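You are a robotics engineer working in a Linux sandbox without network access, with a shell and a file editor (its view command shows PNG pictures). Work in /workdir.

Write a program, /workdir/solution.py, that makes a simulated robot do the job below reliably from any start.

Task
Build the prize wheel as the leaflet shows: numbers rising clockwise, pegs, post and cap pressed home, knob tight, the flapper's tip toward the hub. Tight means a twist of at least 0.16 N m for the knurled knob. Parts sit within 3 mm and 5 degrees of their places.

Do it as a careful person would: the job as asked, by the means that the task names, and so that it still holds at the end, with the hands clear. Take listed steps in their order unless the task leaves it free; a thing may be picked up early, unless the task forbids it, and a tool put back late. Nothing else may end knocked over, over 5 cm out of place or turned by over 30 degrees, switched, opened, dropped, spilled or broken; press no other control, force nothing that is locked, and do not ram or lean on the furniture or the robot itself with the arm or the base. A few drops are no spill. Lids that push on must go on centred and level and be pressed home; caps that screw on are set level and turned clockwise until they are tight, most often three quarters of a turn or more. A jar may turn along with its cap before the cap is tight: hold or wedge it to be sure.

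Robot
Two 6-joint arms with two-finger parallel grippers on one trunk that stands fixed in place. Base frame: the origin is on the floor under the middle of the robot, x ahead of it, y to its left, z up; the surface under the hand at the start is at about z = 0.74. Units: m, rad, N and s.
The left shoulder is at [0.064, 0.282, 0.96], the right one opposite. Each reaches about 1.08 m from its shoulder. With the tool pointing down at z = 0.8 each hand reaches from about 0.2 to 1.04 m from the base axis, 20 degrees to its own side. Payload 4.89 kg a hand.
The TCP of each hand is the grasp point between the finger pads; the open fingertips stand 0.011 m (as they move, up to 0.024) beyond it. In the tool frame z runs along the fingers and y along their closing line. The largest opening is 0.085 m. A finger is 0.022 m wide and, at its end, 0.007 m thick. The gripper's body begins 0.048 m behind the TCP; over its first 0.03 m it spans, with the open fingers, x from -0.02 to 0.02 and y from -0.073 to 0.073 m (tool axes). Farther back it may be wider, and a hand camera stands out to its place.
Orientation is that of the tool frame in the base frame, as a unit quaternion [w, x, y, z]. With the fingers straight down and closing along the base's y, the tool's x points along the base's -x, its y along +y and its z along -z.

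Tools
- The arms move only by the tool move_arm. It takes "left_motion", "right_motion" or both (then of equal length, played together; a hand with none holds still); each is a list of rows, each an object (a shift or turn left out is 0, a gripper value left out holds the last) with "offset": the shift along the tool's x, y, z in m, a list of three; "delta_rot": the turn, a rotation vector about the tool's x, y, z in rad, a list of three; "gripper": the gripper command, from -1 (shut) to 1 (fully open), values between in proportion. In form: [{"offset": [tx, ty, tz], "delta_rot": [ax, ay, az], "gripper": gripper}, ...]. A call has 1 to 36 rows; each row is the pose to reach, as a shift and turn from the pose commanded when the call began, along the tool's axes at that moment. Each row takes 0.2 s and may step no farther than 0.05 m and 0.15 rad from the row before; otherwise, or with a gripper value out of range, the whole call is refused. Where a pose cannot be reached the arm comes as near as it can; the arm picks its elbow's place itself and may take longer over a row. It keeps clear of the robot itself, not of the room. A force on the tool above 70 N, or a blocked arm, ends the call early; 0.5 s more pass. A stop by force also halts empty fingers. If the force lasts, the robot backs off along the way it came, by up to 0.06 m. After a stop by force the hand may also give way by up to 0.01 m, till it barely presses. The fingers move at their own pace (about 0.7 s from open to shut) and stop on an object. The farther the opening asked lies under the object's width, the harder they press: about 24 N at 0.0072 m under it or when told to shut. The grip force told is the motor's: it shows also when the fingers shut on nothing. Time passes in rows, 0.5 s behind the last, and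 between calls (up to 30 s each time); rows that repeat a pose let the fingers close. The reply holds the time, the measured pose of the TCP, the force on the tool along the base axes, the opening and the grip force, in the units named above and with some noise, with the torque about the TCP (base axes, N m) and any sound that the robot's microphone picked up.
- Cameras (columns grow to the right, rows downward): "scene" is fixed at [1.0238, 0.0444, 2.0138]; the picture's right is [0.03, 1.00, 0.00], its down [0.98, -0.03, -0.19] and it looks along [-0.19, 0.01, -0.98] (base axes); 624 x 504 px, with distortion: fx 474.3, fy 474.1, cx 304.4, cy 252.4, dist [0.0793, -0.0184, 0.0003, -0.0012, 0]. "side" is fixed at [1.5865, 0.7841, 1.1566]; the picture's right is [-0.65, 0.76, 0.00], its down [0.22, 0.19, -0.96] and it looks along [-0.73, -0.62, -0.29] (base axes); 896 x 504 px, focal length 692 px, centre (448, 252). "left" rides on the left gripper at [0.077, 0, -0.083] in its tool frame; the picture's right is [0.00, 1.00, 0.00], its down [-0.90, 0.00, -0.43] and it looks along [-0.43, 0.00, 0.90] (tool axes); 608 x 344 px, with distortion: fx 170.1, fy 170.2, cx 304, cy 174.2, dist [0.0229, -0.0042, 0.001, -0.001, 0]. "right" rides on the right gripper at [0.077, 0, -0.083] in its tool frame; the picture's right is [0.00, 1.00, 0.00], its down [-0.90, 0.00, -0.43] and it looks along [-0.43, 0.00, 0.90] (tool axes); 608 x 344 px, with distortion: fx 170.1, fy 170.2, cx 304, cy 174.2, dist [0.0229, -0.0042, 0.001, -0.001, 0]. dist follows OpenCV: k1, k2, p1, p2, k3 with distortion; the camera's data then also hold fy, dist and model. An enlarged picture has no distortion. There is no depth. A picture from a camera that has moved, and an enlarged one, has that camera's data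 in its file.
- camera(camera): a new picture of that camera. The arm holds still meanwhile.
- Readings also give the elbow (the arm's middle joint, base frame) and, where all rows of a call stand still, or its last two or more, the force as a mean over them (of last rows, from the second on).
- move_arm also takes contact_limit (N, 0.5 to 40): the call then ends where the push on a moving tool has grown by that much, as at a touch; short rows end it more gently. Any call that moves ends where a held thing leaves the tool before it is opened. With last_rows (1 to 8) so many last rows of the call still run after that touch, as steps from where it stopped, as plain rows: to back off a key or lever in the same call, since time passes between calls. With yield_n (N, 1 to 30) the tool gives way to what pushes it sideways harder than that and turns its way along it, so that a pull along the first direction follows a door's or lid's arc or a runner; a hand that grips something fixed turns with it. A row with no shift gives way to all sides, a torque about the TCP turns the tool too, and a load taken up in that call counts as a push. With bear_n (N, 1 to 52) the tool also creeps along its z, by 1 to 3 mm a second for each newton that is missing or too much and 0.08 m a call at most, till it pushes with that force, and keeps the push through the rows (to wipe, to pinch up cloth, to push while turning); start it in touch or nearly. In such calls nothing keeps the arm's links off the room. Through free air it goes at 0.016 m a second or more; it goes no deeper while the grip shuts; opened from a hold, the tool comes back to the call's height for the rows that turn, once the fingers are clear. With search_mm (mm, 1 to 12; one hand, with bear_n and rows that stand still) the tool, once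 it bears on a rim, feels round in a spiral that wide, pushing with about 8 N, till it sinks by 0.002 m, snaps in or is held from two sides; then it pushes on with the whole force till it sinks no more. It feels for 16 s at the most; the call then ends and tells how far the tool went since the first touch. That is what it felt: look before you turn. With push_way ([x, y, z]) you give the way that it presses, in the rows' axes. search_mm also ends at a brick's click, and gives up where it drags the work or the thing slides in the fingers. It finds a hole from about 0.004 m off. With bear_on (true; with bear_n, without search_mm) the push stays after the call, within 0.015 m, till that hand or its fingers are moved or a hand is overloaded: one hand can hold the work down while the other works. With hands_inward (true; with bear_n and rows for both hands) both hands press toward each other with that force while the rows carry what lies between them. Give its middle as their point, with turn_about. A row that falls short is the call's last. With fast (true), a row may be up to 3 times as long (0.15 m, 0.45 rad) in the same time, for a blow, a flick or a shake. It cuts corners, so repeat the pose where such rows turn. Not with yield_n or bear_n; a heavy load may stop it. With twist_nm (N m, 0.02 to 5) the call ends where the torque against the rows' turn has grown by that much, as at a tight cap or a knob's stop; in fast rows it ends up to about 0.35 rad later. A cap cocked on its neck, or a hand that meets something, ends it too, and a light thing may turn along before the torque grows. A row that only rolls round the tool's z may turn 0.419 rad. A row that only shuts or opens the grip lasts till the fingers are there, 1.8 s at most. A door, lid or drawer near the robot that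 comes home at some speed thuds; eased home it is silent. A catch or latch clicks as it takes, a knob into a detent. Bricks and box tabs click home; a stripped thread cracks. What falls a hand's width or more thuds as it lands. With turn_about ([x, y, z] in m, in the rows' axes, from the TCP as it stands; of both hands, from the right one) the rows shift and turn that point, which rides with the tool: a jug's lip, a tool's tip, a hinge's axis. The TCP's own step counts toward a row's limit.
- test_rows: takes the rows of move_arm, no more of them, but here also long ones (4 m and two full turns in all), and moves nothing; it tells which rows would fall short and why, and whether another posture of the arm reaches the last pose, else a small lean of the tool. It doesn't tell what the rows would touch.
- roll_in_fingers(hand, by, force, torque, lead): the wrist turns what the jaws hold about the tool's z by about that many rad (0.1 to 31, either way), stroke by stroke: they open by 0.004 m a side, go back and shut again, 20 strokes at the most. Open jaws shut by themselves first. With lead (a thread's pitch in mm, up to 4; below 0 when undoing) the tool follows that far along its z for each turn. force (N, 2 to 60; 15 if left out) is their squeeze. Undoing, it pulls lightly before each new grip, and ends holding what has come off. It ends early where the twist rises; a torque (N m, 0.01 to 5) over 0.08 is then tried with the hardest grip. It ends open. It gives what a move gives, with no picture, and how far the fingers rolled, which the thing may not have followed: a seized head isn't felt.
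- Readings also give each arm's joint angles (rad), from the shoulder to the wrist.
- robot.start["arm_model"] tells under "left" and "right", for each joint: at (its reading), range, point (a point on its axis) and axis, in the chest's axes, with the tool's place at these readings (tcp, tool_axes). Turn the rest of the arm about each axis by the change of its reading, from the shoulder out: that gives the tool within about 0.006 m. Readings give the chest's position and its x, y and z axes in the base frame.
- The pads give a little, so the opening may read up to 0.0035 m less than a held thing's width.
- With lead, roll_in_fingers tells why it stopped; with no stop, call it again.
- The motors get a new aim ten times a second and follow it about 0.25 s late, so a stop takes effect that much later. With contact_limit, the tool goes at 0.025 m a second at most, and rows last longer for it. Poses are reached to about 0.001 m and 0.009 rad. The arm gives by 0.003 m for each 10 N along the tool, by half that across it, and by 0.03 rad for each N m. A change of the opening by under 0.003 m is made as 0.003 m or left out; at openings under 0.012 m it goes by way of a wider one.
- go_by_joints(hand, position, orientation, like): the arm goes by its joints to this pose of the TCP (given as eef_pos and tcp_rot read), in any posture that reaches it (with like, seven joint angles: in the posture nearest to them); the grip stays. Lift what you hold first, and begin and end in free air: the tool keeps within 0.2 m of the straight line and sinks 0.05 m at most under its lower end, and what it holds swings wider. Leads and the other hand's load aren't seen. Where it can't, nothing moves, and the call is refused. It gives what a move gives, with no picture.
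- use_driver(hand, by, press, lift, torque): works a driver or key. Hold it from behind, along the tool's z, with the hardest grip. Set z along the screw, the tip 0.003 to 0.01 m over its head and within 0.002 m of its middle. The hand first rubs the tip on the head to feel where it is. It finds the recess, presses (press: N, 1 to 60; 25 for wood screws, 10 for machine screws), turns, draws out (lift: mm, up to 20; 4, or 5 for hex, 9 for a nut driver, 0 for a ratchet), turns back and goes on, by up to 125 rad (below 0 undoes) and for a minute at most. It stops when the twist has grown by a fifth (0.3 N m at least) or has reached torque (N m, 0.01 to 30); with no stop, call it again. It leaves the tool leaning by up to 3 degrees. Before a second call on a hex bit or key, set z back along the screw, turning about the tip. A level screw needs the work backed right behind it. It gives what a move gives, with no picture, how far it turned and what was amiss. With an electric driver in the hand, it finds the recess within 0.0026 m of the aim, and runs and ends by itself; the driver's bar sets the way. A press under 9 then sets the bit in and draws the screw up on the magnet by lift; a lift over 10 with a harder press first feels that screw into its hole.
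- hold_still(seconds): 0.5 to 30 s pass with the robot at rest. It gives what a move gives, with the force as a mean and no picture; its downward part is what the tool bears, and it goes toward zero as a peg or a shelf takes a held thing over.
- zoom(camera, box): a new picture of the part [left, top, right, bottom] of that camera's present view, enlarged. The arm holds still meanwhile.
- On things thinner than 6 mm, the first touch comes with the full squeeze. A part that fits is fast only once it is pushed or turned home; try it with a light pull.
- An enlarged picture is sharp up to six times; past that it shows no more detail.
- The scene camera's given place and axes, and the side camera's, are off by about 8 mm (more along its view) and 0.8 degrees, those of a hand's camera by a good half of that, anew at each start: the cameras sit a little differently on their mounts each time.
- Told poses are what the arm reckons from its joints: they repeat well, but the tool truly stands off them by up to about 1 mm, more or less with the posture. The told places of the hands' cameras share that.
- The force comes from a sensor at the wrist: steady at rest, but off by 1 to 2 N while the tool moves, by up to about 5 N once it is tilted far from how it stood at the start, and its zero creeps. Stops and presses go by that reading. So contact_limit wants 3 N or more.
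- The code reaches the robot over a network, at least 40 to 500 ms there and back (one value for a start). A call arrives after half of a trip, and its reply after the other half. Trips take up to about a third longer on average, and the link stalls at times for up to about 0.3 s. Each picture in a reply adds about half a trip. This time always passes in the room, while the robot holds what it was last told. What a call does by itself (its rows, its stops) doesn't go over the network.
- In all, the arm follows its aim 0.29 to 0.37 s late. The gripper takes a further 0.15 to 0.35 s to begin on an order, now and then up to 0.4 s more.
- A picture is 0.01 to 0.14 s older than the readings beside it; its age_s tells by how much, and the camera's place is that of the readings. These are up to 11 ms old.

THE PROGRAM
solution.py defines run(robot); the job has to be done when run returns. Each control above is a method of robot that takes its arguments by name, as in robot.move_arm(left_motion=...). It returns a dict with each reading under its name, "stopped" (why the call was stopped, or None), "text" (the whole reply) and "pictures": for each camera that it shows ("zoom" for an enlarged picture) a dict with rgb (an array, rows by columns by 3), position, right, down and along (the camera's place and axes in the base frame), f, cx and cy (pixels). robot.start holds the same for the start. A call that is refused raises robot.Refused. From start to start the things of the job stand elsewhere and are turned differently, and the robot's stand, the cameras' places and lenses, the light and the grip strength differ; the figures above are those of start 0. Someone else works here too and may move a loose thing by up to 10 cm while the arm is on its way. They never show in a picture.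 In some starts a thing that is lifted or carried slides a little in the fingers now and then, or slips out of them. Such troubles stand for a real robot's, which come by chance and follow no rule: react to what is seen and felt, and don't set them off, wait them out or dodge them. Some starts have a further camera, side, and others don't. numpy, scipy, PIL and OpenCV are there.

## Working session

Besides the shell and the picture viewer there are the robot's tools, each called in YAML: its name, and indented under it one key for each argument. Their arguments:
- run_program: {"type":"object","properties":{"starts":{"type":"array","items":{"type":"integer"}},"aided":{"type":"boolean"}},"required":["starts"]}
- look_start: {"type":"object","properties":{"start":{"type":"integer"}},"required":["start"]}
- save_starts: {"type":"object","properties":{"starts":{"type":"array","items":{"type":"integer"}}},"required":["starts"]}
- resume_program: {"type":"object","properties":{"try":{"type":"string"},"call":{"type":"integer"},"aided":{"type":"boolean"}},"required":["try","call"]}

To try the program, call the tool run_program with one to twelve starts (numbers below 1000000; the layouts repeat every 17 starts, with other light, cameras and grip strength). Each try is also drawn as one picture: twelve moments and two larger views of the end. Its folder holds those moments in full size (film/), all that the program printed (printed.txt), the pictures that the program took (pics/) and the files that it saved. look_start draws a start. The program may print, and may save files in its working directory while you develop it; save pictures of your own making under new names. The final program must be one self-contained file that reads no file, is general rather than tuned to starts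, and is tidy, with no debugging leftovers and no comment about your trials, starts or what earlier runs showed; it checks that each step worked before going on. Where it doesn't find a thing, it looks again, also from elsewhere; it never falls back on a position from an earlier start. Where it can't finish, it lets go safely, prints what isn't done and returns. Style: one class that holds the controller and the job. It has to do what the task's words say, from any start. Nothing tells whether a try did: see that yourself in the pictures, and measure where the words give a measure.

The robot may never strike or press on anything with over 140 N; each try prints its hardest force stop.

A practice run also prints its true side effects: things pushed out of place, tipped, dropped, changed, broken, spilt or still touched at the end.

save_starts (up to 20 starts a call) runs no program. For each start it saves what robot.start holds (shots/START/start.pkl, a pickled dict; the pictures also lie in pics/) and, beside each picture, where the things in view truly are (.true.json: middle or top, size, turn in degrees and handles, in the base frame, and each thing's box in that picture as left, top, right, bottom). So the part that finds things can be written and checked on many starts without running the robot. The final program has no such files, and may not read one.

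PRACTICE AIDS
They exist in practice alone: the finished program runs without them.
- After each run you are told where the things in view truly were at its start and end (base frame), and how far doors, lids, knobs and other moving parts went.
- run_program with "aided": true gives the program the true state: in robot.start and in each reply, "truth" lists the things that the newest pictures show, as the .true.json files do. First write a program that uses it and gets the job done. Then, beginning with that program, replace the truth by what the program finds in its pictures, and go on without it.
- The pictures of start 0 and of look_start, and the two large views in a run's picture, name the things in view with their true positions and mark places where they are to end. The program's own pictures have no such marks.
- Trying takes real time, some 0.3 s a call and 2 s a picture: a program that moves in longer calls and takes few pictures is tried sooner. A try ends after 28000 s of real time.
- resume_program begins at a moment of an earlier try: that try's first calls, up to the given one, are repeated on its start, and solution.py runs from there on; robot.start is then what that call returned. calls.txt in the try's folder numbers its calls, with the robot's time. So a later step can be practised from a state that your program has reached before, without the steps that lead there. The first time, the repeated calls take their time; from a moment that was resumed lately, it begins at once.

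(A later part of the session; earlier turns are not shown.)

```bash
cd /workdir && cat src/f_find.py src/g_plan.py
```

```text
    # ------------------------------------------------------------ finding things on the table

    def chart(self, views):
        """The table from above: each cell's colour against that of the bare table around it."""
        cells = np.c_[grid(*map(np.arange, CHART_SIZE)) * CELL + CHART_CORNER, np.full(np.prod(CHART_SIZE), CHART_LEVEL)]
        total = np.zeros((*CHART_SIZE, 4), np.float32)
        for view in views:
            pixels = self.project(view, cells).reshape(*CHART_SIZE, 2).astype(np.float32)
            weight = np.clip(np.minimum(pixels, view.size - 1 - pixels).min(-1), 0, 99).astype(np.float32)
            weight *= (view.f / norm(cells - view.pose[:3, 3]).reshape(CHART_SIZE) * MM) ** 4
            weight[self.shadow(view.arms, view.pose[:3, 3], 3)] = 0
            total += np.dstack([cv2.remap(view.rgb, pixels, None, cv2.INTER_LINEAR), weight > 0]) * weight[..., None]
        shown = total[..., 3] > 0
        light = np.log(np.maximum(total[..., :3], 1e-15) / np.maximum(total[..., 3:], 1e-12)) / GAMMA
        smooth = cv2.GaussianBlur(light, (0, 0), 0.8)
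        slope = np.hypot(cv2.Sobel(smooth, -1, 1, 0), cv2.Sobel(smooth, -1, 0, 1)).max(-1) / 8
        flat = cv2.morphologyEx(np.uint8(shown & (slope < 0.02)), cv2.MORPH_OPEN, np.ones((5, 5), np.uint8))
        limits = self.table if self.table is not None else self.extent(flat)
        top = ((cells[:, :2] >= limits[0]) & (cells[:, :2] < limits[1])).all(1).reshape(CHART_SIZE)
        bare = self.largest(flat & top)
        known = np.dstack([light, np.ones(CHART_SIZE, np.float32)]) * bare[..., None] + (0, 0, 0, 1e-9)
        around = cv2.GaussianBlur(known, (0, 0), 6) + 0.02 * cv2.GaussianBlur(known, (0, 0), 20) \
            + 1e-4 * known.mean((0, 1))
        return Record(tones=(light - around[..., :3] / around[..., 3:]) @ TONE_PLANES.T, free=top & shown,
                      views=views, limits=limits)

    def extent(self, flat):
        """The near and far corners of the table top, which is the largest wide patch of even colour."""
        bare = self.largest(cv2.morphologyEx(flat, cv2.MORPH_OPEN, np.ones((11, 11), np.uint8)))
        limits = [np.flatnonzero(count >= 0.25 * count.max())[[0, -1]] for count in (bare.sum(1), bare.sum(0))]
        return np.array(limits).T * CELL + CHART_CORNER

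    @staticmethod
    def largest(mask):
        _, labels, sizes, _ = cv2.connectedComponentsWithStats(np.uint8(mask), connectivity=4)
        return labels == 1 + np.r_[sizes[1:, cv2.CC_STAT_AREA], 0].argmax()

    @staticmethod
    def shadow(solids, eye, border=0):
        """The chart's cells that the solids cover, as seen from the eye."""
        mask = np.zeros(CHART_SIZE, np.uint8)
        for s in solids:
            rays = s.corners - eye
            flat = eye[:2] + rays[:, :2] * (eye[2] - CHART_LEVEL) / np.maximum(-rays[:, 2:], 0.01)
            cells = np.int32(np.round(8 * (flat - CHART_CORNER)[:, ::-1] / CELL))
            cv2.fillConvexPoly(mask, cv2.convexHull(np.ascontiguousarray(cells)), 1, shift=3)
        return cv2.dilate(mask, np.ones((2 * border + 1,) * 2, np.uint8)) > 0

    @staticmethod
    def likeness(tones, colour):
        middle, spread = COLOURS[colour]
        return np.float32(1 / (1 + (((tones - middle) / spread) ** 2).sum(-1) ** 2))

    def spots(self, chart, sort):
        """The free places whose colours best fill the sort's outline and end there: poses and merits."""
        like = self.likeness(chart.tones, sort.colour) * chart.free
        solids = placed(sort.body.solids, sort.rest)
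        half = int(sort.radius / CELL) + 6
        patch = cv2.boxFilter(like, -1, (half, half))
        rows, columns = np.nonzero(patch >= 0.2 * patch.max())
        first = np.maximum([rows.min() - half, columns.min() - half], 0)
        like, taken = (np.float32(a[first[0]:rows.max() + half, first[1]:columns.max() + half]) for a in (like, ~chart.free))
        best, angles = np.zeros_like(like), np.zeros_like(like)
        for spin in spins(sort.turns):
            inside = np.zeros((2 * half + 1,) * 2, np.uint8)
            for s in placed(solids, spin):
                cells = np.int32(np.round(8 * (s.corners[:, 1::-1] / CELL + half)))
                cv2.fillConvexPoly(inside, cv2.convexHull(np.ascontiguousarray(cells)), 1, shift=3)
            border = cv2.dilate(inside, np.ones((7, 7), np.uint8)) - inside
            kernel = np.float32(inside / inside.sum() - 0.7 * border / border.sum())
            merit = cv2.filter2D(like, -1, kernel, borderType=cv2.BORDER_CONSTANT) \
                - cv2.filter2D(taken, -1, np.float32(0.3 * border / border.sum()))
            angles[merit > best], best = heading(spin), np.maximum(merit, best)
        found = []
        while len(found) < (8 if sort.turns == 1 else 3) and best.max() > 0.12:
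            _, merit, _, cell = cv2.minMaxLoc(best)
            place = shift(*(CHART_CORNER + (first + cell[::-1]) * CELL), TABLE)
            found.append((place @ turn(z=angles[cell[::-1]]) @ sort.rest, merit))
            cv2.circle(best, cell, half - 3, 0, -1)
        return found

    def spot_leaflet(self, chart):
        """The leaflet's foot is the straight edge that its bluish paper turns toward the base."""
        paper = np.uint8((chart.tones[..., 1:].sum(-1) < -0.06) & chart.free)
        for change, size in ((cv2.MORPH_OPEN, 2), (cv2.MORPH_CLOSE, 5)):
            paper = cv2.morphologyEx(paper, change, np.ones((size, size), np.uint8))
        outline = cv2.findContours(np.uint8(self.largest(paper)), cv2.RETR_EXTERNAL, cv2.CHAIN_APPROX_NONE)[0]
        points = np.vstack(outline or [np.zeros((1, 1, 2))])[:, 0, ::-1] * CELL + CHART_CORNER
        facing = np.arctan2(*(self.things["base"].T[:2, 3] - points.mean(0))[::-1])
        lines = []
        for angle in facing + span(40 * DEG, 0.5 * DEG):
            ahead = points @ polar(1, angle)
            lines += [(angle, points[np.abs(ahead - level) < 3 * MM]) for level in ahead.max() - np.arange(40) * CELL]
        angle, foot = max(lines, key=lambda line: len(line[1]))
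        middle = np.percentile(foot, (2, 98), axis=0).mean(0)
        return shift(*middle, TABLE) @ turn(z=angle) @ LEAN, len(foot) * CELL / 0.42

    def best_view(self, views, T, radius):
        """The most enlarged view that shows this much around T, else the one that shows the most."""
        def worth(view):
            pixel, scale = self.project(view, T[:3, 3]), view.f / norm(T[:3, 3] - view.pose[:3, 3])
            room = np.minimum(pixel, view.size - pixel).min() / scale
            return min(room, radius), round(np.log(scale), 1), room
        return max(views, key=worth)

    def guesses(self, chart, name, sort):
        """Poses at which the chart may show a thing, with their merits."""
        if name == "leaflet":
            return [self.spot_leaflet(chart)]
        if sort is KINDS["post"] and "rack" in self.things:
            return [(self.things["rack"].T @ shift(end * POST_IN_RACK * MM, 0, 15 * MM), 0.6) for end in (-1, 1)]
        return [(T, merit) for spot, merit in self.spots(chart, sort) for T in self.either_way(sort, spot)]

    @staticmethod
    def either_way(sort, T):
        """A pose and, for a part that lies on its side, the pose with the ends changed."""
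        return T @ inverse(sort.rest) @ spins(2 if sort.lying else 1) @ sort.rest

    def find(self, chart, name, ghosts, lenience):
        """Looks for a thing in the free part of the chart, but not at the ghosts. Returns its pose, or None."""
        fits = [(1.35 - lenience, None)]
        for sort in self.sorts(name):
            for T, merit in self.guesses(chart, name, sort):
                view = self.best_view(chart.views, T, min(sort.radius, 0.22))
                view.screens = self.solids(without=[name])
                slide = np.clip(0.15 * sort.radius, 3 * MM, 9 * MM)
                T, support = self.match(view, sort.body, T, slide, 0 if sort.turns == 1 else 2.5 / sort.turns)
                support += self.contrast(view, sort.body, T)
                self.note("find", name, merit, support, T)
                small = min(17 * MM / sort.radius, 1)  # shadows pass for small things more easily
                if all(norm(ghost - T[:3, 3]) > 6 * MM for ghost in ghosts):
                    fits.append((support + 0.5 * merit - 0.35 * small, T))
        return max(fits, key=lambda fit: fit[0])[1]

    def chart_things(self, views, names, ghosts=(), lenience=0.0):
        """Finds the named things, the large ones first, beside all others. Returns the chart."""
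        chart = self.chart(views)
        for name in names:
            self.things.pop(name, None)
        for name in [None] + [name for name in KINDS if name in names]:
            T = name and self.find(chart, name, ghosts, lenience)
            if T is not None:
                self.set_thing(name, T)
            for eye in {tuple(view.pose[:3, 3]) for view in views}:
                chart.free &= ~self.shadow(self.solids(), np.array(eye), 1)
        return chart

    # ------------------------------------------------------------ planning

    def seats(self, name):
        """The poses, in the frame of the thing that takes it, in which the part may be fitted."""
        host, seats = SEATS[name]
        if name in SEGMENTS[1:]:
            first = self.things[SEGMENTS[0]].seat
            seats = np.array([turn(z=-60 * DEG * SEGMENTS.index(name)) @ first])
        for peg in PEGS if name in PEGS else ():
            if self.fitted(peg):
                seats = seats[norm(seats[:, :3, 3] - self.things[peg].seat[:3, 3]) > 20 * MM]
        return host, seats

    def hold_costs(self, name, poses, solids, wanted=True):
        """For each hand, grasp and pose of the part, the effort of holding it there."""
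        holds = self.things[name].sort.holds
        costs = np.full((2, len(holds), len(poses)), np.inf)
        for k, hand in enumerate(HANDS):
            for width in {hold.span for hold in holds}:
                chosen = np.flatnonzero(np.broadcast_to(wanted, costs.shape[:2])[k] & [hold.span == width for hold in holds])
                if len(chosen):
                    tools = np.vstack([poses @ holds[g].tool for g in chosen])
                    costs[k, chosen] = self.effort(hand, tools, width + 6 * MM, solids).reshape(len(chosen), -1)
        return costs

    def takes(self, name, T, solids):
        """The alike poses of a part that rests at T, and the effort of taking it by each hand and grasp."""
        sort = self.things[name].sort
        poses = T @ ROUND if sort.turns == 1 else T[None]
        extra = [abs(hold.tilt) / (45 * DEG) * (0.9 if sort.rest[2, 2] > 0.5 else 0.1) + hold.rough for hold in sort.holds]
        return poses, self.hold_costs(name, poses, solids) + np.c_[extra]

    def fit_holds(self, name):
        """Which grasps will do for fitting a part. A leaning hand has to see the part from its side."""
        holds = self.things[name].sort.holds
        tools, fine = np.array([hold.tool for hold in holds]), np.array([not hold.rough for hold in holds])
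        lean = np.arccos(-tools[:, 2, 2].clip(-1, 1))
        return fine & ((lean < 25 * DEG) | ((lean < 66 * DEG) & (tools[:, 2, 0] < 0)))

    def finishes(self, name, wanted):
        """For each hand and grasp the least effort of fitting the part, its seat, and by how much the
        wheel has to be turned first."""
        host, seats = self.seats(name)
        wanted = wanted & self.fit_holds(name)
        start = self.things[host].T
        best = Record(cost=np.full(wanted.shape, np.inf), seat=np.zeros((*wanted.shape, 4, 4)), turn=np.zeros(wanted.shape))
        period = 360 if name in SEGMENTS[1:] or (name in PEGS and len(seats) < len(SEATS[name][1])) else 60
        for angle in wrap(np.arange(0, period if host == "wheel" else 1, 30) * DEG, period * DEG):
            self.move_thing(host, start @ turn(z=angle))
            costs = self.hold_costs(name, self.things[host].T @ seats, self.solids([name]), wanted)
            least = costs.min(2) + (angle != 0) * (TURN_COST + 0.1 * abs(angle))
            better = least < best.cost
            best.cost[better], best.seat[better], best.turn[better] = least[better], seats[costs.argmin(2)][better], angle
            if best.cost.min() < TURN_COST:
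                break
        self.move_thing(host, start)
        return best

    def free_spots(self, name):
        """Places on the table, handy for either arm or both, where the part is in nothing's way."""
        spots = grid(*[np.arange(low + 0.08, high - 0.08, 0.02) for low, high in self.table.T])
        centres = np.c_[spots, np.full(len(spots), TABLE + 8 * MM)]
        solids = self.solids([name]) + placed(BUILT, self.things["base"].T)
        spare = gaps(solids, centres, np.full(len(spots), KINDS[name].radius), 0.06)
        remote = 0.3 * norm(spots - self.things["base"].T[:2, 3])
        awkward = np.array([np.abs(norm(spots - (SHOULDER * MIRROR[hand])[:2]) - 0.58) for hand in HANDS])
        chosen = []
        for demerit in np.repeat([awkward.max(0), *awkward], 4, 0):
            merit = np.where(spare > 15 * MM, 3 * spare - demerit - remote, -np.inf)
            for spot in chosen:
                merit[norm(spots - spot) < 0.07] = -np.inf
            if np.isfinite(merit.max()):
                chosen.append(spots[merit.argmax()])
        return chosen

    def plan(self, name, aside=False):
        """The part's next move: into its seat, else to a place from where it can get there. None if no
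        hand can get at it."""
        sort, solids = self.things[name].sort, self.solids([name])
        poses, take = self.takes(name, self.things[name].T, solids)
        first = take.min(2)

        def move(costs, **rest):
            k, g = np.unravel_index(costs.argmin(), costs.shape)
            return Record(name=name, hand=HANDS[k], hold=sort.holds[g], part=poses[take[k, g].argmin()],
                          cost=costs[k, g], **{key: value[k, g] for key, value in rest.items()})

        best = self.plan_drag(name) if (first > DRAG_COST).all() and len(sort.pulls) else Record(cost=np.inf)
        if np.isfinite(first).any():
            last = np.where([self.fit_holds(name) | (sort.righted is not None)] * 2, 0, np.inf)
            if not aside and sort.righted is None:
                end = self.finishes(name, np.isfinite(first))
                best = min(best, move(first + end.cost, seat=end.seat, turn=end.turn), key=lambda move: move.cost)
                if best.cost < STAGE_COST + first.min() + 0.5:
                    return best
                last = self.finishes(name, np.ones(first.shape, bool)).cost
            handy = np.isfinite(first) & (first.argsort(1).argsort(1) < 10)
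            for spot in self.free_spots(name):
                poses_there = shift(*spot, TABLE) @ spins(12) @ (sort.rest if sort.righted is None else sort.righted)
                there = self.hold_costs(name, poses_there, solids, handy | np.isfinite(last))
                onward = (there + last[..., None]).min((0, 1))
                costs = first[..., None] + there + (onward.min() if sort.turns == 1 else onward) + STAGE_COST
                if costs.min() < best.cost:
                    best = move(costs.min(2), place=poses_there[costs.argmin(2)])
        return best if np.isfinite(best.cost) else None

    def drag_tips(self, name):
        """Poses of the shut hand with its fingertips on a part's top, and how ill each suits a pull."""
        corners = carry(self.things[name].T, KINDS[name].corners)
        face = corners[corners[:, 2] > corners[:, 2].max() - 0.5 * MM]
        middle, height = (face.min(0) + face.max(0)) / 2, face[0, 2] - TABLE
        outward = face[np.unique((face[:, :2] @ polar(1, np.arange(8) * 45 * DEG).T).argmax(0))] - middle
        offsets = np.vstack([np.zeros(3), 0.8 * outward if KINDS[name].radius > 2 * height else np.zeros((0, 3))])
        tips = [(shift(*middle + offset) @ ROUND @ DOWN @ turn(y=tilt) @ shift(PAD_HALF * np.sign(tilt), 0, -fingertip(0)),
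                 np.full(len(ROUND), 40 * norm(offset) + 0.3 * abs(tilt)))
                for offset in offsets for tilt in np.outer((-1, 1), (0, 25, 36, 47, 56)).ravel()[1:] * DEG]
        return map(np.concatenate, zip(*tips))

    def plan_drag(self, name):
        """How a fingertip can pull a part over the table to where a hand can take it, or nearer to that."""
        sort, T, solids = self.things[name].sort, self.things[name].T, self.solids([name])
        tips, demerits = self.drag_tips(name)
        options = [(cost, hand, k) for hand in HANDS for cost, k in
                   sorted(zip(self.effort(hand, tips, 0, solids) + demerits, range(len(tips))))[:6] if np.isfinite(cost)]
        rim = carry(T, sort.body.edges[::len(sort.body.edges) // 40 + 1, :3])
        best = Record(cost=np.inf)
        for length, angle in grid((0.025, 0.045, 0.07, 0.1, 0.14, 0.18), heading(T @ inverse(sort.rest)) + sort.pulls) if options else ():
            steps = np.array([shift(*polar(share * length, angle)) for share in np.linspace(0, 1, 13)[1:]])
            there = steps[-1] @ T
            swept = np.vstack([carry(step, rim) for step in steps])
            room = gaps(solids, swept, np.zeros(len(swept)), 12 * MM).reshape(len(steps), -1).min(1)
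            inside = (there[:2, 3] > self.table[0] + 0.06).all() and (there[:2, 3] < self.table[1] - 0.06).all()
            if not inside or (room < np.minimum(room[0], 6 * MM)).any() or room[0] < 0:
                continue
            far = min(norm(there[:2, 3] - (SHOULDER * MIRROR[hand])[:2]) for hand in HANDS)
            cost = DRAG_COST + 6 * length + self.takes(name, there, solids)[1].min(initial=20 * max(far, 0.8))
            for start, hand, k in options:
                if cost + start < best.cost:
                    total = cost + max(start, self.effort(hand, steps[2::3] @ tips[k], 0, solids).max())
                    if total < best.cost:
                        best = Record(name=name, hand=hand, tool=tips[k], step=steps[-1], cost=total)
        return best

    def in_the_way(self):
        """The loose parts that would be hard to take once the wheel is on the base."""
        wheel = placed(BUILT, self.things["base"].T)
        names, order = [], [name for name in sum(STEPS[2:], []) if name in self.things]
        for k, name in enumerate(order):
            T = self.things[name].T
            if gaps(wheel, T[None, :3, 3], np.array([KINDS[name].radius]), 1.0)[0] < 0.1 and name != "post":
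                others = self.solids(["wheel", *order[:k + 1]])
                before, after = (self.takes(name, T, solids)[1].min(initial=np.inf) for solids in (others, others + wheel))
                if after > min(before + 0.7 + 0.4 * self.doubt, DRAG_COST + GRAZE_COST):
                    names.append(name)
        return names

    def neighbours(self, name):
        """The loose parts next to a part, the nearest first."""
        centre = carry(self.things[name].T, KINDS[name].corners.mean(0))[None]
        apart = {other: gaps(self.things[other].solids, centre, np.array([KINDS[name].radius]), 1.0)[0]
                 for other in SEATS if other in self.things and other != name and not self.fitted(other)}
        return sorted((other for other in apart if apart[other] < 40 * MM), key=apart.get)

    def choose(self, names):
        """The next move toward fitting the easiest of some alike parts."""
        for name in self.in_the_way() if names == ["wheel"] else ():
            move = self.plan(name, aside=True)
            if move:
                return move
        moves = [move for move in map(self.plan, names) if move]
        if moves:
            return min(moves, key=lambda move: move.cost)
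        for other in sum(map(self.neighbours, names), []):
            move = self.plan(other, aside=True)
            if move:
                return move
        raise Trouble(f"no hand can take the {names[0]}")
```

```bash
cd /workdir && cat src/h_eye.py
```

```text
    # ------------------------------------------------------------ looking

    def snap(self, camera, box=None):
        reply = self.call("zoom", camera=camera, box=[float(b) for b in box]) if box else self.call("camera", camera=camera)
        view = self.view_of(reply["pictures"]["zoom" if box else camera])
        view.pose = view.told @ self.trim[camera]
        for hand in HANDS:
            view.arms += placed(fingers(self.width(hand)) if hand == camera else HAND, self.tool(hand))
        return view

    def look(self, camera, centre, radius):
        """An enlarged view of what lies within a radius of a point."""
        lens = self.lens[camera]
        lens.pose = (self.tool(camera) @ self.mount[camera] if camera in HANDS else lens.told) @ self.trim[camera]
        around = self.project(lens, centre + radius * bevels(1))
        share = np.clip((np.ptp(around, axis=0) / lens.size).max(), 1 / 6, 1)
        corner = np.clip((around.min(0) + around.max(0) - share * lens.size) / 2, 0, (1 - share) * lens.size)
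        return self.snap(camera, [*corner, *(corner + share * lens.size)])

    def overview(self, camera):
        """A camera's whole view and enlarged parts of it."""
        size = self.lens[camera].size
        return [self.snap(camera)] + [self.snap(camera, [*corner * size, *(corner + 0.4) * size])
                                      for corner in grid((0, 0.3, 0.6), (0, 0.3, 0.6))]

    def adjust(self, camera, views, found, spread):
        """Trims a camera so that all its views show the base at one pose. found: where each shows it now."""
        start, trim, amounts = self.things["base"].T, self.trim[camera], np.zeros(12)
        for reach in (30, 6, 4, 3, 2, 2):
            T, fits = nudged(start, (amounts * spread)[:6]), []
            for view, guess in zip(views, found or [T] * len(views)):
                rows, miss, weight = self.edge_rows(view, BASE, guess, 3 if found else reach)
                axes, lever = view.pose[:3, :3], guess[:3, 3] - view.pose[:3, 3]
                by_camera = -np.c_[rows[:, :3] @ axes, (rows[:, 3:] + np.cross(lever, rows[:, :3])) @ axes]
                fits.append((np.c_[rows, by_camera] * spread, miss + rows @ twist_between(T, guess), weight * 0.3))
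            rows, miss, weight = map(np.concatenate, zip(*fits))
            amounts += self.robust_step(rows, miss, weight, amounts, reach)
            self.trim[camera], found = trim @ nudged(np.eye(4), (amounts * spread)[6:]), None
            for view in views:
                view.pose = view.told @ self.trim[camera]
        self.set_thing("base", nudged(start, (amounts * spread)[:6]))
        support = np.mean((weight > 0) & (np.abs(miss) < 1.5)) if len(miss) else 0
        self.note("adjust", camera, support, twist_between(np.eye(4), self.trim[camera]) / MM, self.things["base"].T[:3, 3])
        if support < 0.4:
            raise Trouble(f"the {camera} camera doesn't show the base clearly")

    def vantages(self, hand, centre, distance, room):
        """Roomy poses of the tool from which its camera sees a point, the easiest first."""
        tools = np.array([shift(*centre) @ turn(z=yaw) @ DOWN @ turn(x=side) @ turn(y=tilt) @ shift(-0.03, 0, -distance)
                          for yaw, side, tilt in grid(np.arange(0, 360, 20), (-15, 0, 15), (-25, -12, 0, 15)) * DEG])
        joints = self.joints_for(hand, tools)
        free = self.room(hand, tools, hand_spheres(OPEN), self.solids(), 2 * room).min(1) > room
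        cost = np.abs(joints[:, 5]) + np.abs(joints[:, 3:5] - (0, np.pi / 2)).sum(1)
        able = np.flatnonzero(free & self.in_range(joints) & (joints[:, 2] > 0.4) & (np.abs(joints[:, 5]) < 2))
        return tools[able[cost[able].argsort()]]

    def calibrate(self, hand):
        """Finds how the hand's camera truly sits, from unlike views of the base."""
        tools = self.vantages(hand, self.things["base"].T[:3, 3] + 20 * MM * UP, 0.16, 40 * MM)
        if not len(tools):
            raise Trouble(f"the {hand} hand can't look at the base")
        chosen = [0]
        for _ in range(3):
            chosen.append(np.min([norm(rotvec(inverse(tools[k]) @ tools) * (2, 2, 1)) for k in chosen], 0).argmax())
        views, found = [], []
        for k in sorted(chosen, key=lambda k: self.joints_for(hand, tools[k])[5]):
            self.travel(hand, tools[k], OPEN)
            T = self.things["base"].T
            view = self.look(hand, carry(T, np.array([25, 0, 20]) * MM), 0.13)
            view.screens = self.solids(["base"])
            T = self.match(view, BASE, T, 15 * MM if views else 45 * MM, 0.1, 12)[0]
            T, support = self.refine([view], BASE, T, np.diag([8 * MM] * 3 + [0.02] * 3), (8, 6, 4, 3, 2))
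            self.note("calibrate", hand, support, T[:3, 3])
            if support > 0.4:
                views.append(view)
                found.append(T)
                self.set_thing("base", shift(*T[:2, 3], TABLE) @ turn(z=heading(T)))
        if len(views) < 3:
            raise Trouble(f"the {hand} camera doesn't find the base")
        self.adjust(hand, views, found, np.array([0.02, 0.02, 0, 0, 0, 0.1] + [5 * MM] * 3 + [0.01] * 3))

    def get_bearings(self):
        """Charts the table and brings all cameras into agreement about the base."""
        self.trim = dict.fromkeys(self.lens, np.eye(4))
        self.park()
        self.chart_things(self.overview("scene"), list(KINDS))
        for hand in HANDS:
            if "base" not in self.things:
                self.chart_things(self.overview(hand), self.missing(KINDS))
        if "base" not in self.things:
            raise Trouble("the base isn't to be seen")
        seen = self.things["base"].T
        for hand in HANDS:
            self.calibrate(hand)
        self.park()
        close = self.look("scene", carry(seen, np.array([25, 0, 20]) * MM), 0.13)
        close.screens = self.solids(["base"])
        seen = self.match(close, BASE, seen, 25 * MM, 0.1, 12)[0]
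        seen = self.refine([close], BASE, seen, np.diag([0.01, 0.01, 0.03, 0, 0, 0.05]), (8, 6, 4, 3, 2))[0]
        self.adjust("scene", [close], [seen], np.array([0] * 6 + [8 * MM, 8 * MM, 25 * MM] + [0.015] * 3))
        self.table = self.chart_things(self.overview("scene"), [name for name in KINDS if name != "base"]).limits
        self.seek()

    def missing(self, names):
        return [name for name in names if name not in self.things]

    def survey(self):
        """Finds the work and all loose parts anew."""
        self.park()
        self.find_work()
        if "leaflet" in self.things:
            self.locate(self.look("scene", self.middle("leaflet"), 0.3), "leaflet", 15 * MM)
        views = self.overview("scene")
        self.chart_things(views, [name for name in ("rack", *SEATS) if not self.fitted(name)], self.ghosts)
        self.seek()
        if all(name not in self.things or self.fitted(name) for name in self.due()):
            self.chart_things(views, self.missing(self.due())[:1], self.ghosts, lenience=0.45)

    def find_work(self):
        """Follows the base, with all that is on it, if it has been pushed away."""
        top = "wheel" if self.fitted("wheel") else "base"
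        T = self.things[top].T
        view = self.look("scene", T[:3, 3], 0.24)
        view.screens = self.solids([top])
        found, support = self.match(view, KINDS[top].body, T, 0.11, steps=25)
        self.note("work", top, support, found)
        if support > 0.5 and norm((found - T)[:2, 3]) > 5 * MM:
            self.set_thing("base", shift(*(found - T)[:2, 3]) @ self.things["base"].T)
            view.screens = self.solids(["base"])
            self.set_thing("base", self.match(view, BASE, self.things["base"].T, 3 * MM, np.pi)[0])

    def look_down(self, centre, distance):
        """Brings the handier hand's camera over a point. Returns the hand, or None if none gets there."""
        for hand in sorted(HANDS, key=lambda hand: norm(self.tool(hand)[:3, 3] - centre)):
            tools = self.vantages(hand, centre, distance, 25 * MM)
            if len(tools):
                self.travel(hand, tools[self.chance.integers(min(len(tools), 1 + 8 * self.doubt))], OPEN)
                return hand
        return None

    def seek(self):
        """Looks for missing things with the hand cameras: from afar, from around the base, and in their seats."""
        base = self.things["base"].T
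        for spot in (*HANDS, *carry(base, np.c_[polar(0.2, np.arange(4) * 90 * DEG), np.zeros(4)])):
            if self.missing(KINDS):
                self.note("seek", self.missing(KINDS), spot)
                hand = spot if isinstance(spot, str) else self.look_down(spot, 0.2)
                if hand:
                    self.chart_things(self.overview(hand), self.missing(KINDS))
        for name in self.missing(self.due()):
            host, seats = self.seats(name)
            for seat in seats[::len(ROUND) if len(seats) >= len(ROUND) else 1]:
                hand = name not in self.things and self.look_down((self.things[host].T @ seat)[:3, 3], 0.12)
                if hand:
                    self.measure_seat(hand, name)
                    self.set_thing(name, self.things[host].T @ seat, seat)
                    if not self.sighted(hand, name, 0.65):
                        self.forget(name)

    def locate(self, view, name, slide):
        """Measures a thing that stands near its recorded pose. Returns whether the view shows it there."""
        thing, body = self.things[name], KINDS[name].body
        view.screens = self.solids([name])
        guesses = [(thing.sort, thing.T)]
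        if thing.seat is None and (name in PEGS or len(self.sorts(name)) > 1):
            spot = thing.T @ inverse(thing.sort.rest)
            spot[2, 3] = TABLE
            guesses += [(sort, spot @ spin @ sort.rest) for sort in self.sorts(name) if sort is not KINDS["post"]
                        for spin in spins(4 if name in PEGS else sort.turns)]
        T, support = self.best_fit(view, body, [
            self.match(view, body, guess, slide, 0 if sort.turns == 1 or name == "rack" else 2.5 / sort.turns)
            for sort, guess in guesses])
        if name == "wheel":
            T = self.wheel_turn(view, T)
        elif name in FALLEN and self.sort_at(name, T).lying:
            T, support = self.best_fit(view, body, [self.match(view, body, guess, 5 * MM, 0.1, 10, tries=4)
                                                    for guess in self.either_way(self.sort_at(name, T), T)])
        self.note("locate", name, support, T, view)
        if support > 0.55:
            self.move_thing(name, T)
        return support > 0.55

    def wheel_turn(self, view, T):
        """The wheel's pose, turned so that ribs, segments and holes lie as the view shows them."""
        riders = [name for name in SEGMENTS + PEGS if self.fitted(name)]
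        view.screens = self.solids(["wheel", *riders])
        face = joined(RIBS, MOUTHS, *[moved(KINDS[name].body, self.things[name].seat) for name in riders])
        spin = np.diag([0.5 * MM, 0.5 * MM, 0, 0, 0, 0.02])
        for _ in range(2):
            T = self.sweep(view, face, T, grid(*[[0]] * 5, span(30 * DEG, 0.5 * DEG)), 1.5)[0]
            T = T @ turn(z=self.sectors_off(view, T) * 60 * DEG)
        T = self.refine([view], face, T, spin, (4, 3, 2))[0]
        return self.refine([view], shape([WHEEL.edges, MOUTHS.edges], WHEEL.cones, WHEEL.solids + face.solids), T, spin, (4, 3, 2))[0]

    def sectors_off(self, view, T):
        """By how many sectors the wheel is turned against T, as the segments' colours tell."""
        if not self.fitted(SEGMENTS[0]):
            return 0
        first = self.things[SEGMENTS[0]].seat @ shift(z=11 * MM)
        spots = np.array([carry(T @ spin @ first, grid((-18, 0, 18), (-18, 18), [0]) * MM) for spin in spins(6)])
        pixels = self.project(view, spots)
        shown = (pixels > 0).all(-1) & (pixels < view.size).all(-1)
        shown &= ~hidden(view.arms + view.screens, spots.reshape(-1, 3), view.pose[:3, 3]).reshape(shown.shape)
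        if shown.any(1).sum() < 3:
            return 0
        hues = (np.log(self.sample(view.rgb, pixels)) @ TONE_PLANES.T)[shown][:, 1:] / GAMMA
        colours = np.array([COLOURS[KINDS[name if self.fitted(name) else "wheel"].colour][0][1:] for name in SEGMENTS])
        misses = [hues - colours[(k - np.nonzero(shown)[0]) % 6] for k in range(6)]
        return int(np.argmin([norm(miss - np.median(miss, 0)).mean() + 0.04 * (k > 0) for k, miss in enumerate(misses)]))

    def middle(self, name):
        return carry(self.things[name].T, KINDS[name].corners.mean(0))

    def measure(self, hand, name):
        """Measures a loose part and the things next to it."""
        sort, centre = self.things[name].sort, self.middle(name)
        view = self.look(hand, centre, sort.radius + 25 * MM)
        if not self.locate(view, name, 14 * MM):
            self.ghosts.append(self.things[name].T[:3, 3])
            raise Trouble(f"the {name} isn't where it was")
        for other, thing in list(self.things.items()):
            near = gaps(thing.solids, centre[None], np.array([sort.radius]), 1.0)[0] < 25 * MM
            if near and other != name and thing.seat is None and other not in ("base", "leaflet", "post"):
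                self.locate(view, other, 7 * MM)

    def measure_work(self, hand):
        """Measures where the base stands and how the wheel is turned on it."""
        base, top = self.things["base"].T, "wheel" if self.fitted("wheel") else "base"
        if not self.locate(self.look(hand, carry(base, np.array([20, 0, 30]) * MM), 0.125), top, 8 * MM):
            raise Trouble(f"the {top} isn't where it was")
        T = self.things[top].T
        off = (T - base)[:2, 3]
        if top == "wheel" and norm(off) > WHEEL_PLAY:
            self.set_thing("base", shift(*off - WHEEL_PLAY * unit(off)) @ base)
            self.move_thing("wheel", T)

    def measure_seat(self, hand, name):
        """Measures the place that a part goes to. The held wheel hides its own."""
        if name != "wheel":
            self.measure_work(hand)
        if name in MAST:
            base, arm, riders = self.things["base"].T, shift(SOCKET * MM), MAST[:MAST.index(name)]
            body = joined(BASE, *[moved(KINDS[rider].body, inverse(base) @ self.things[rider].T) for rider in riders])
            view = self.look(hand, carry(base @ arm, (40 if riders else 15) * MM * UP), 40 * MM)
            view.screens = self.solids(["base", *riders])
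            T, support = self.match(view, body, base, 4 * MM, 0.1)
            self.note("socket", "base", support, T, view, (T @ arm - base @ arm)[:3, 3] / MM)
            if support > 0.55:
                socket = (T @ arm)[:3, 3]
                self.set_thing("base", shift(*socket) @ turn(z=np.arctan2(*(socket - base[:3, 3])[1::-1])) @ inverse(arm))

    def fit_load(self, view, tool):
        """The held part's pose. It may have slid or swung between the pads since it was last seen."""
        body, T = KINDS[self.held.name].body, tool @ self.held.grip
        axes, pivot = tool[:3, :3].T, carry(tool, np.array([0, 0, fingertip(self.held.width) - 5 * MM]))
        moves = np.block([[axes, 0 * axes], [np.cross(axes, T[:3, 3] - pivot), axes]])
        blur = max(0.6 * MM * view.f / norm(pivot - view.pose[:3, 3]), 1.5)
        if self.held.name == "flapper":  # it is held by its round boss
            T = self.sweep(view, body, T, np.outer(span(0.4, 0.02), np.r_[0, 0, 0, T[:3, 2]]), 2 * blur)[0]
        fits = [(doubt, *self.refine([view], body, guess, moves * freedom)) for doubt, twists, freedom in SLIPS
                for guess in self.sweep(view, body, T, twists @ moves, blur)]
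        vague = min(20 * MM / KINDS[self.held.name].radius, 1)  # a small part shows less of how it leans
        return max(fits, key=lambda fit: fit[2] - vague * fit[0] - 15 * norm((fit[1] - T)[:3, 3]))[1:]

    def measure_load(self):
        """Measures how the held part sits in the fingers."""
        hand, name = self.held.hand, self.held.name
        tool = self.tool(hand)
        view = self.look(hand, self.middle(name), 0.7 * KINDS[name].radius + 14 * MM)
        T, support = self.fit_load(view, tool)
        self.note("load", name, support, T, view, twist_between(self.held.grip, inverse(tool) @ T) / MM)
        if support < 0.6:
            raise Trouble(f"the {name} doesn't sit in the fingers as it should")
        self.held.grip = inverse(tool) @ T
        self.set_thing(name, T)

    def sighted(self, hand, name, least):
        """Looks whether a part lies at its seat. A segment that lies awry there counts as loose again."""
        sort, T = KINDS[name], self.things[name].T
        view = self.look(hand, self.middle(name), sort.radius + 14 * MM)
        view.screens = self.solids([name])
        if name == "flapper":
            found, support = self.match(view, sort.body, T, 2 * MM, np.pi, 2)
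        elif FITTINGS[name].home is None:
            found, support = self.match(view, sort.body, T, 6 * MM, 0.1 * (name in SEGMENTS))
        else:
            aside = span(2 * MM, 1 * MM)
            shifts = grid(aside, aside, np.arange(0, FITTINGS[name].entry, 0.5 * MM), [0], [0], [0])
            freedom = np.diag([1 * MM] * 3 + [0.03, 0.03, 0])
            found, support = self.best_fit(view, sort.body, [self.refine([view], sort.body, guess, freedom, (8, 6, 4, 3, 2))
                                                             for guess in self.sweep(view, sort.body, T, shifts, 3.0)])
        off = twist_between(T, found)
        self.note("inspect", name, support, found, view, twist_between(np.eye(4), inverse(T) @ found) / MM)
        if support > least and name == "flapper":
            self.move_thing(name, T @ turn(z=off[5]))
        elif support > least and name in SEGMENTS and (norm(off[:2]) > 2 * MM or abs(off[5]) > 2.5 * DEG):
            self.set_thing(name, found)
        return support > least

    def review(self, names):
        """Takes a clear look at fitted parts. Those that aren't there count as missing."""
        hand = self.look_down(np.mean([self.middle(name) for name in names], 0), 0.12)
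        if hand:
            self.measure_work(hand)
        for name in names:
            if not hand or not self.sighted(hand, name, 0.5):
                self.forget(name)

    def inspect(self, hand, name):
        """Makes sure that a part that was let go is at its seat."""
        self.measure_work(hand)
        if name != "wheel" and not self.sighted(hand, name, 0.6):
            self.review([name])
        if name not in self.things:
            raise Trouble(f"the {name} isn't in its seat")
```

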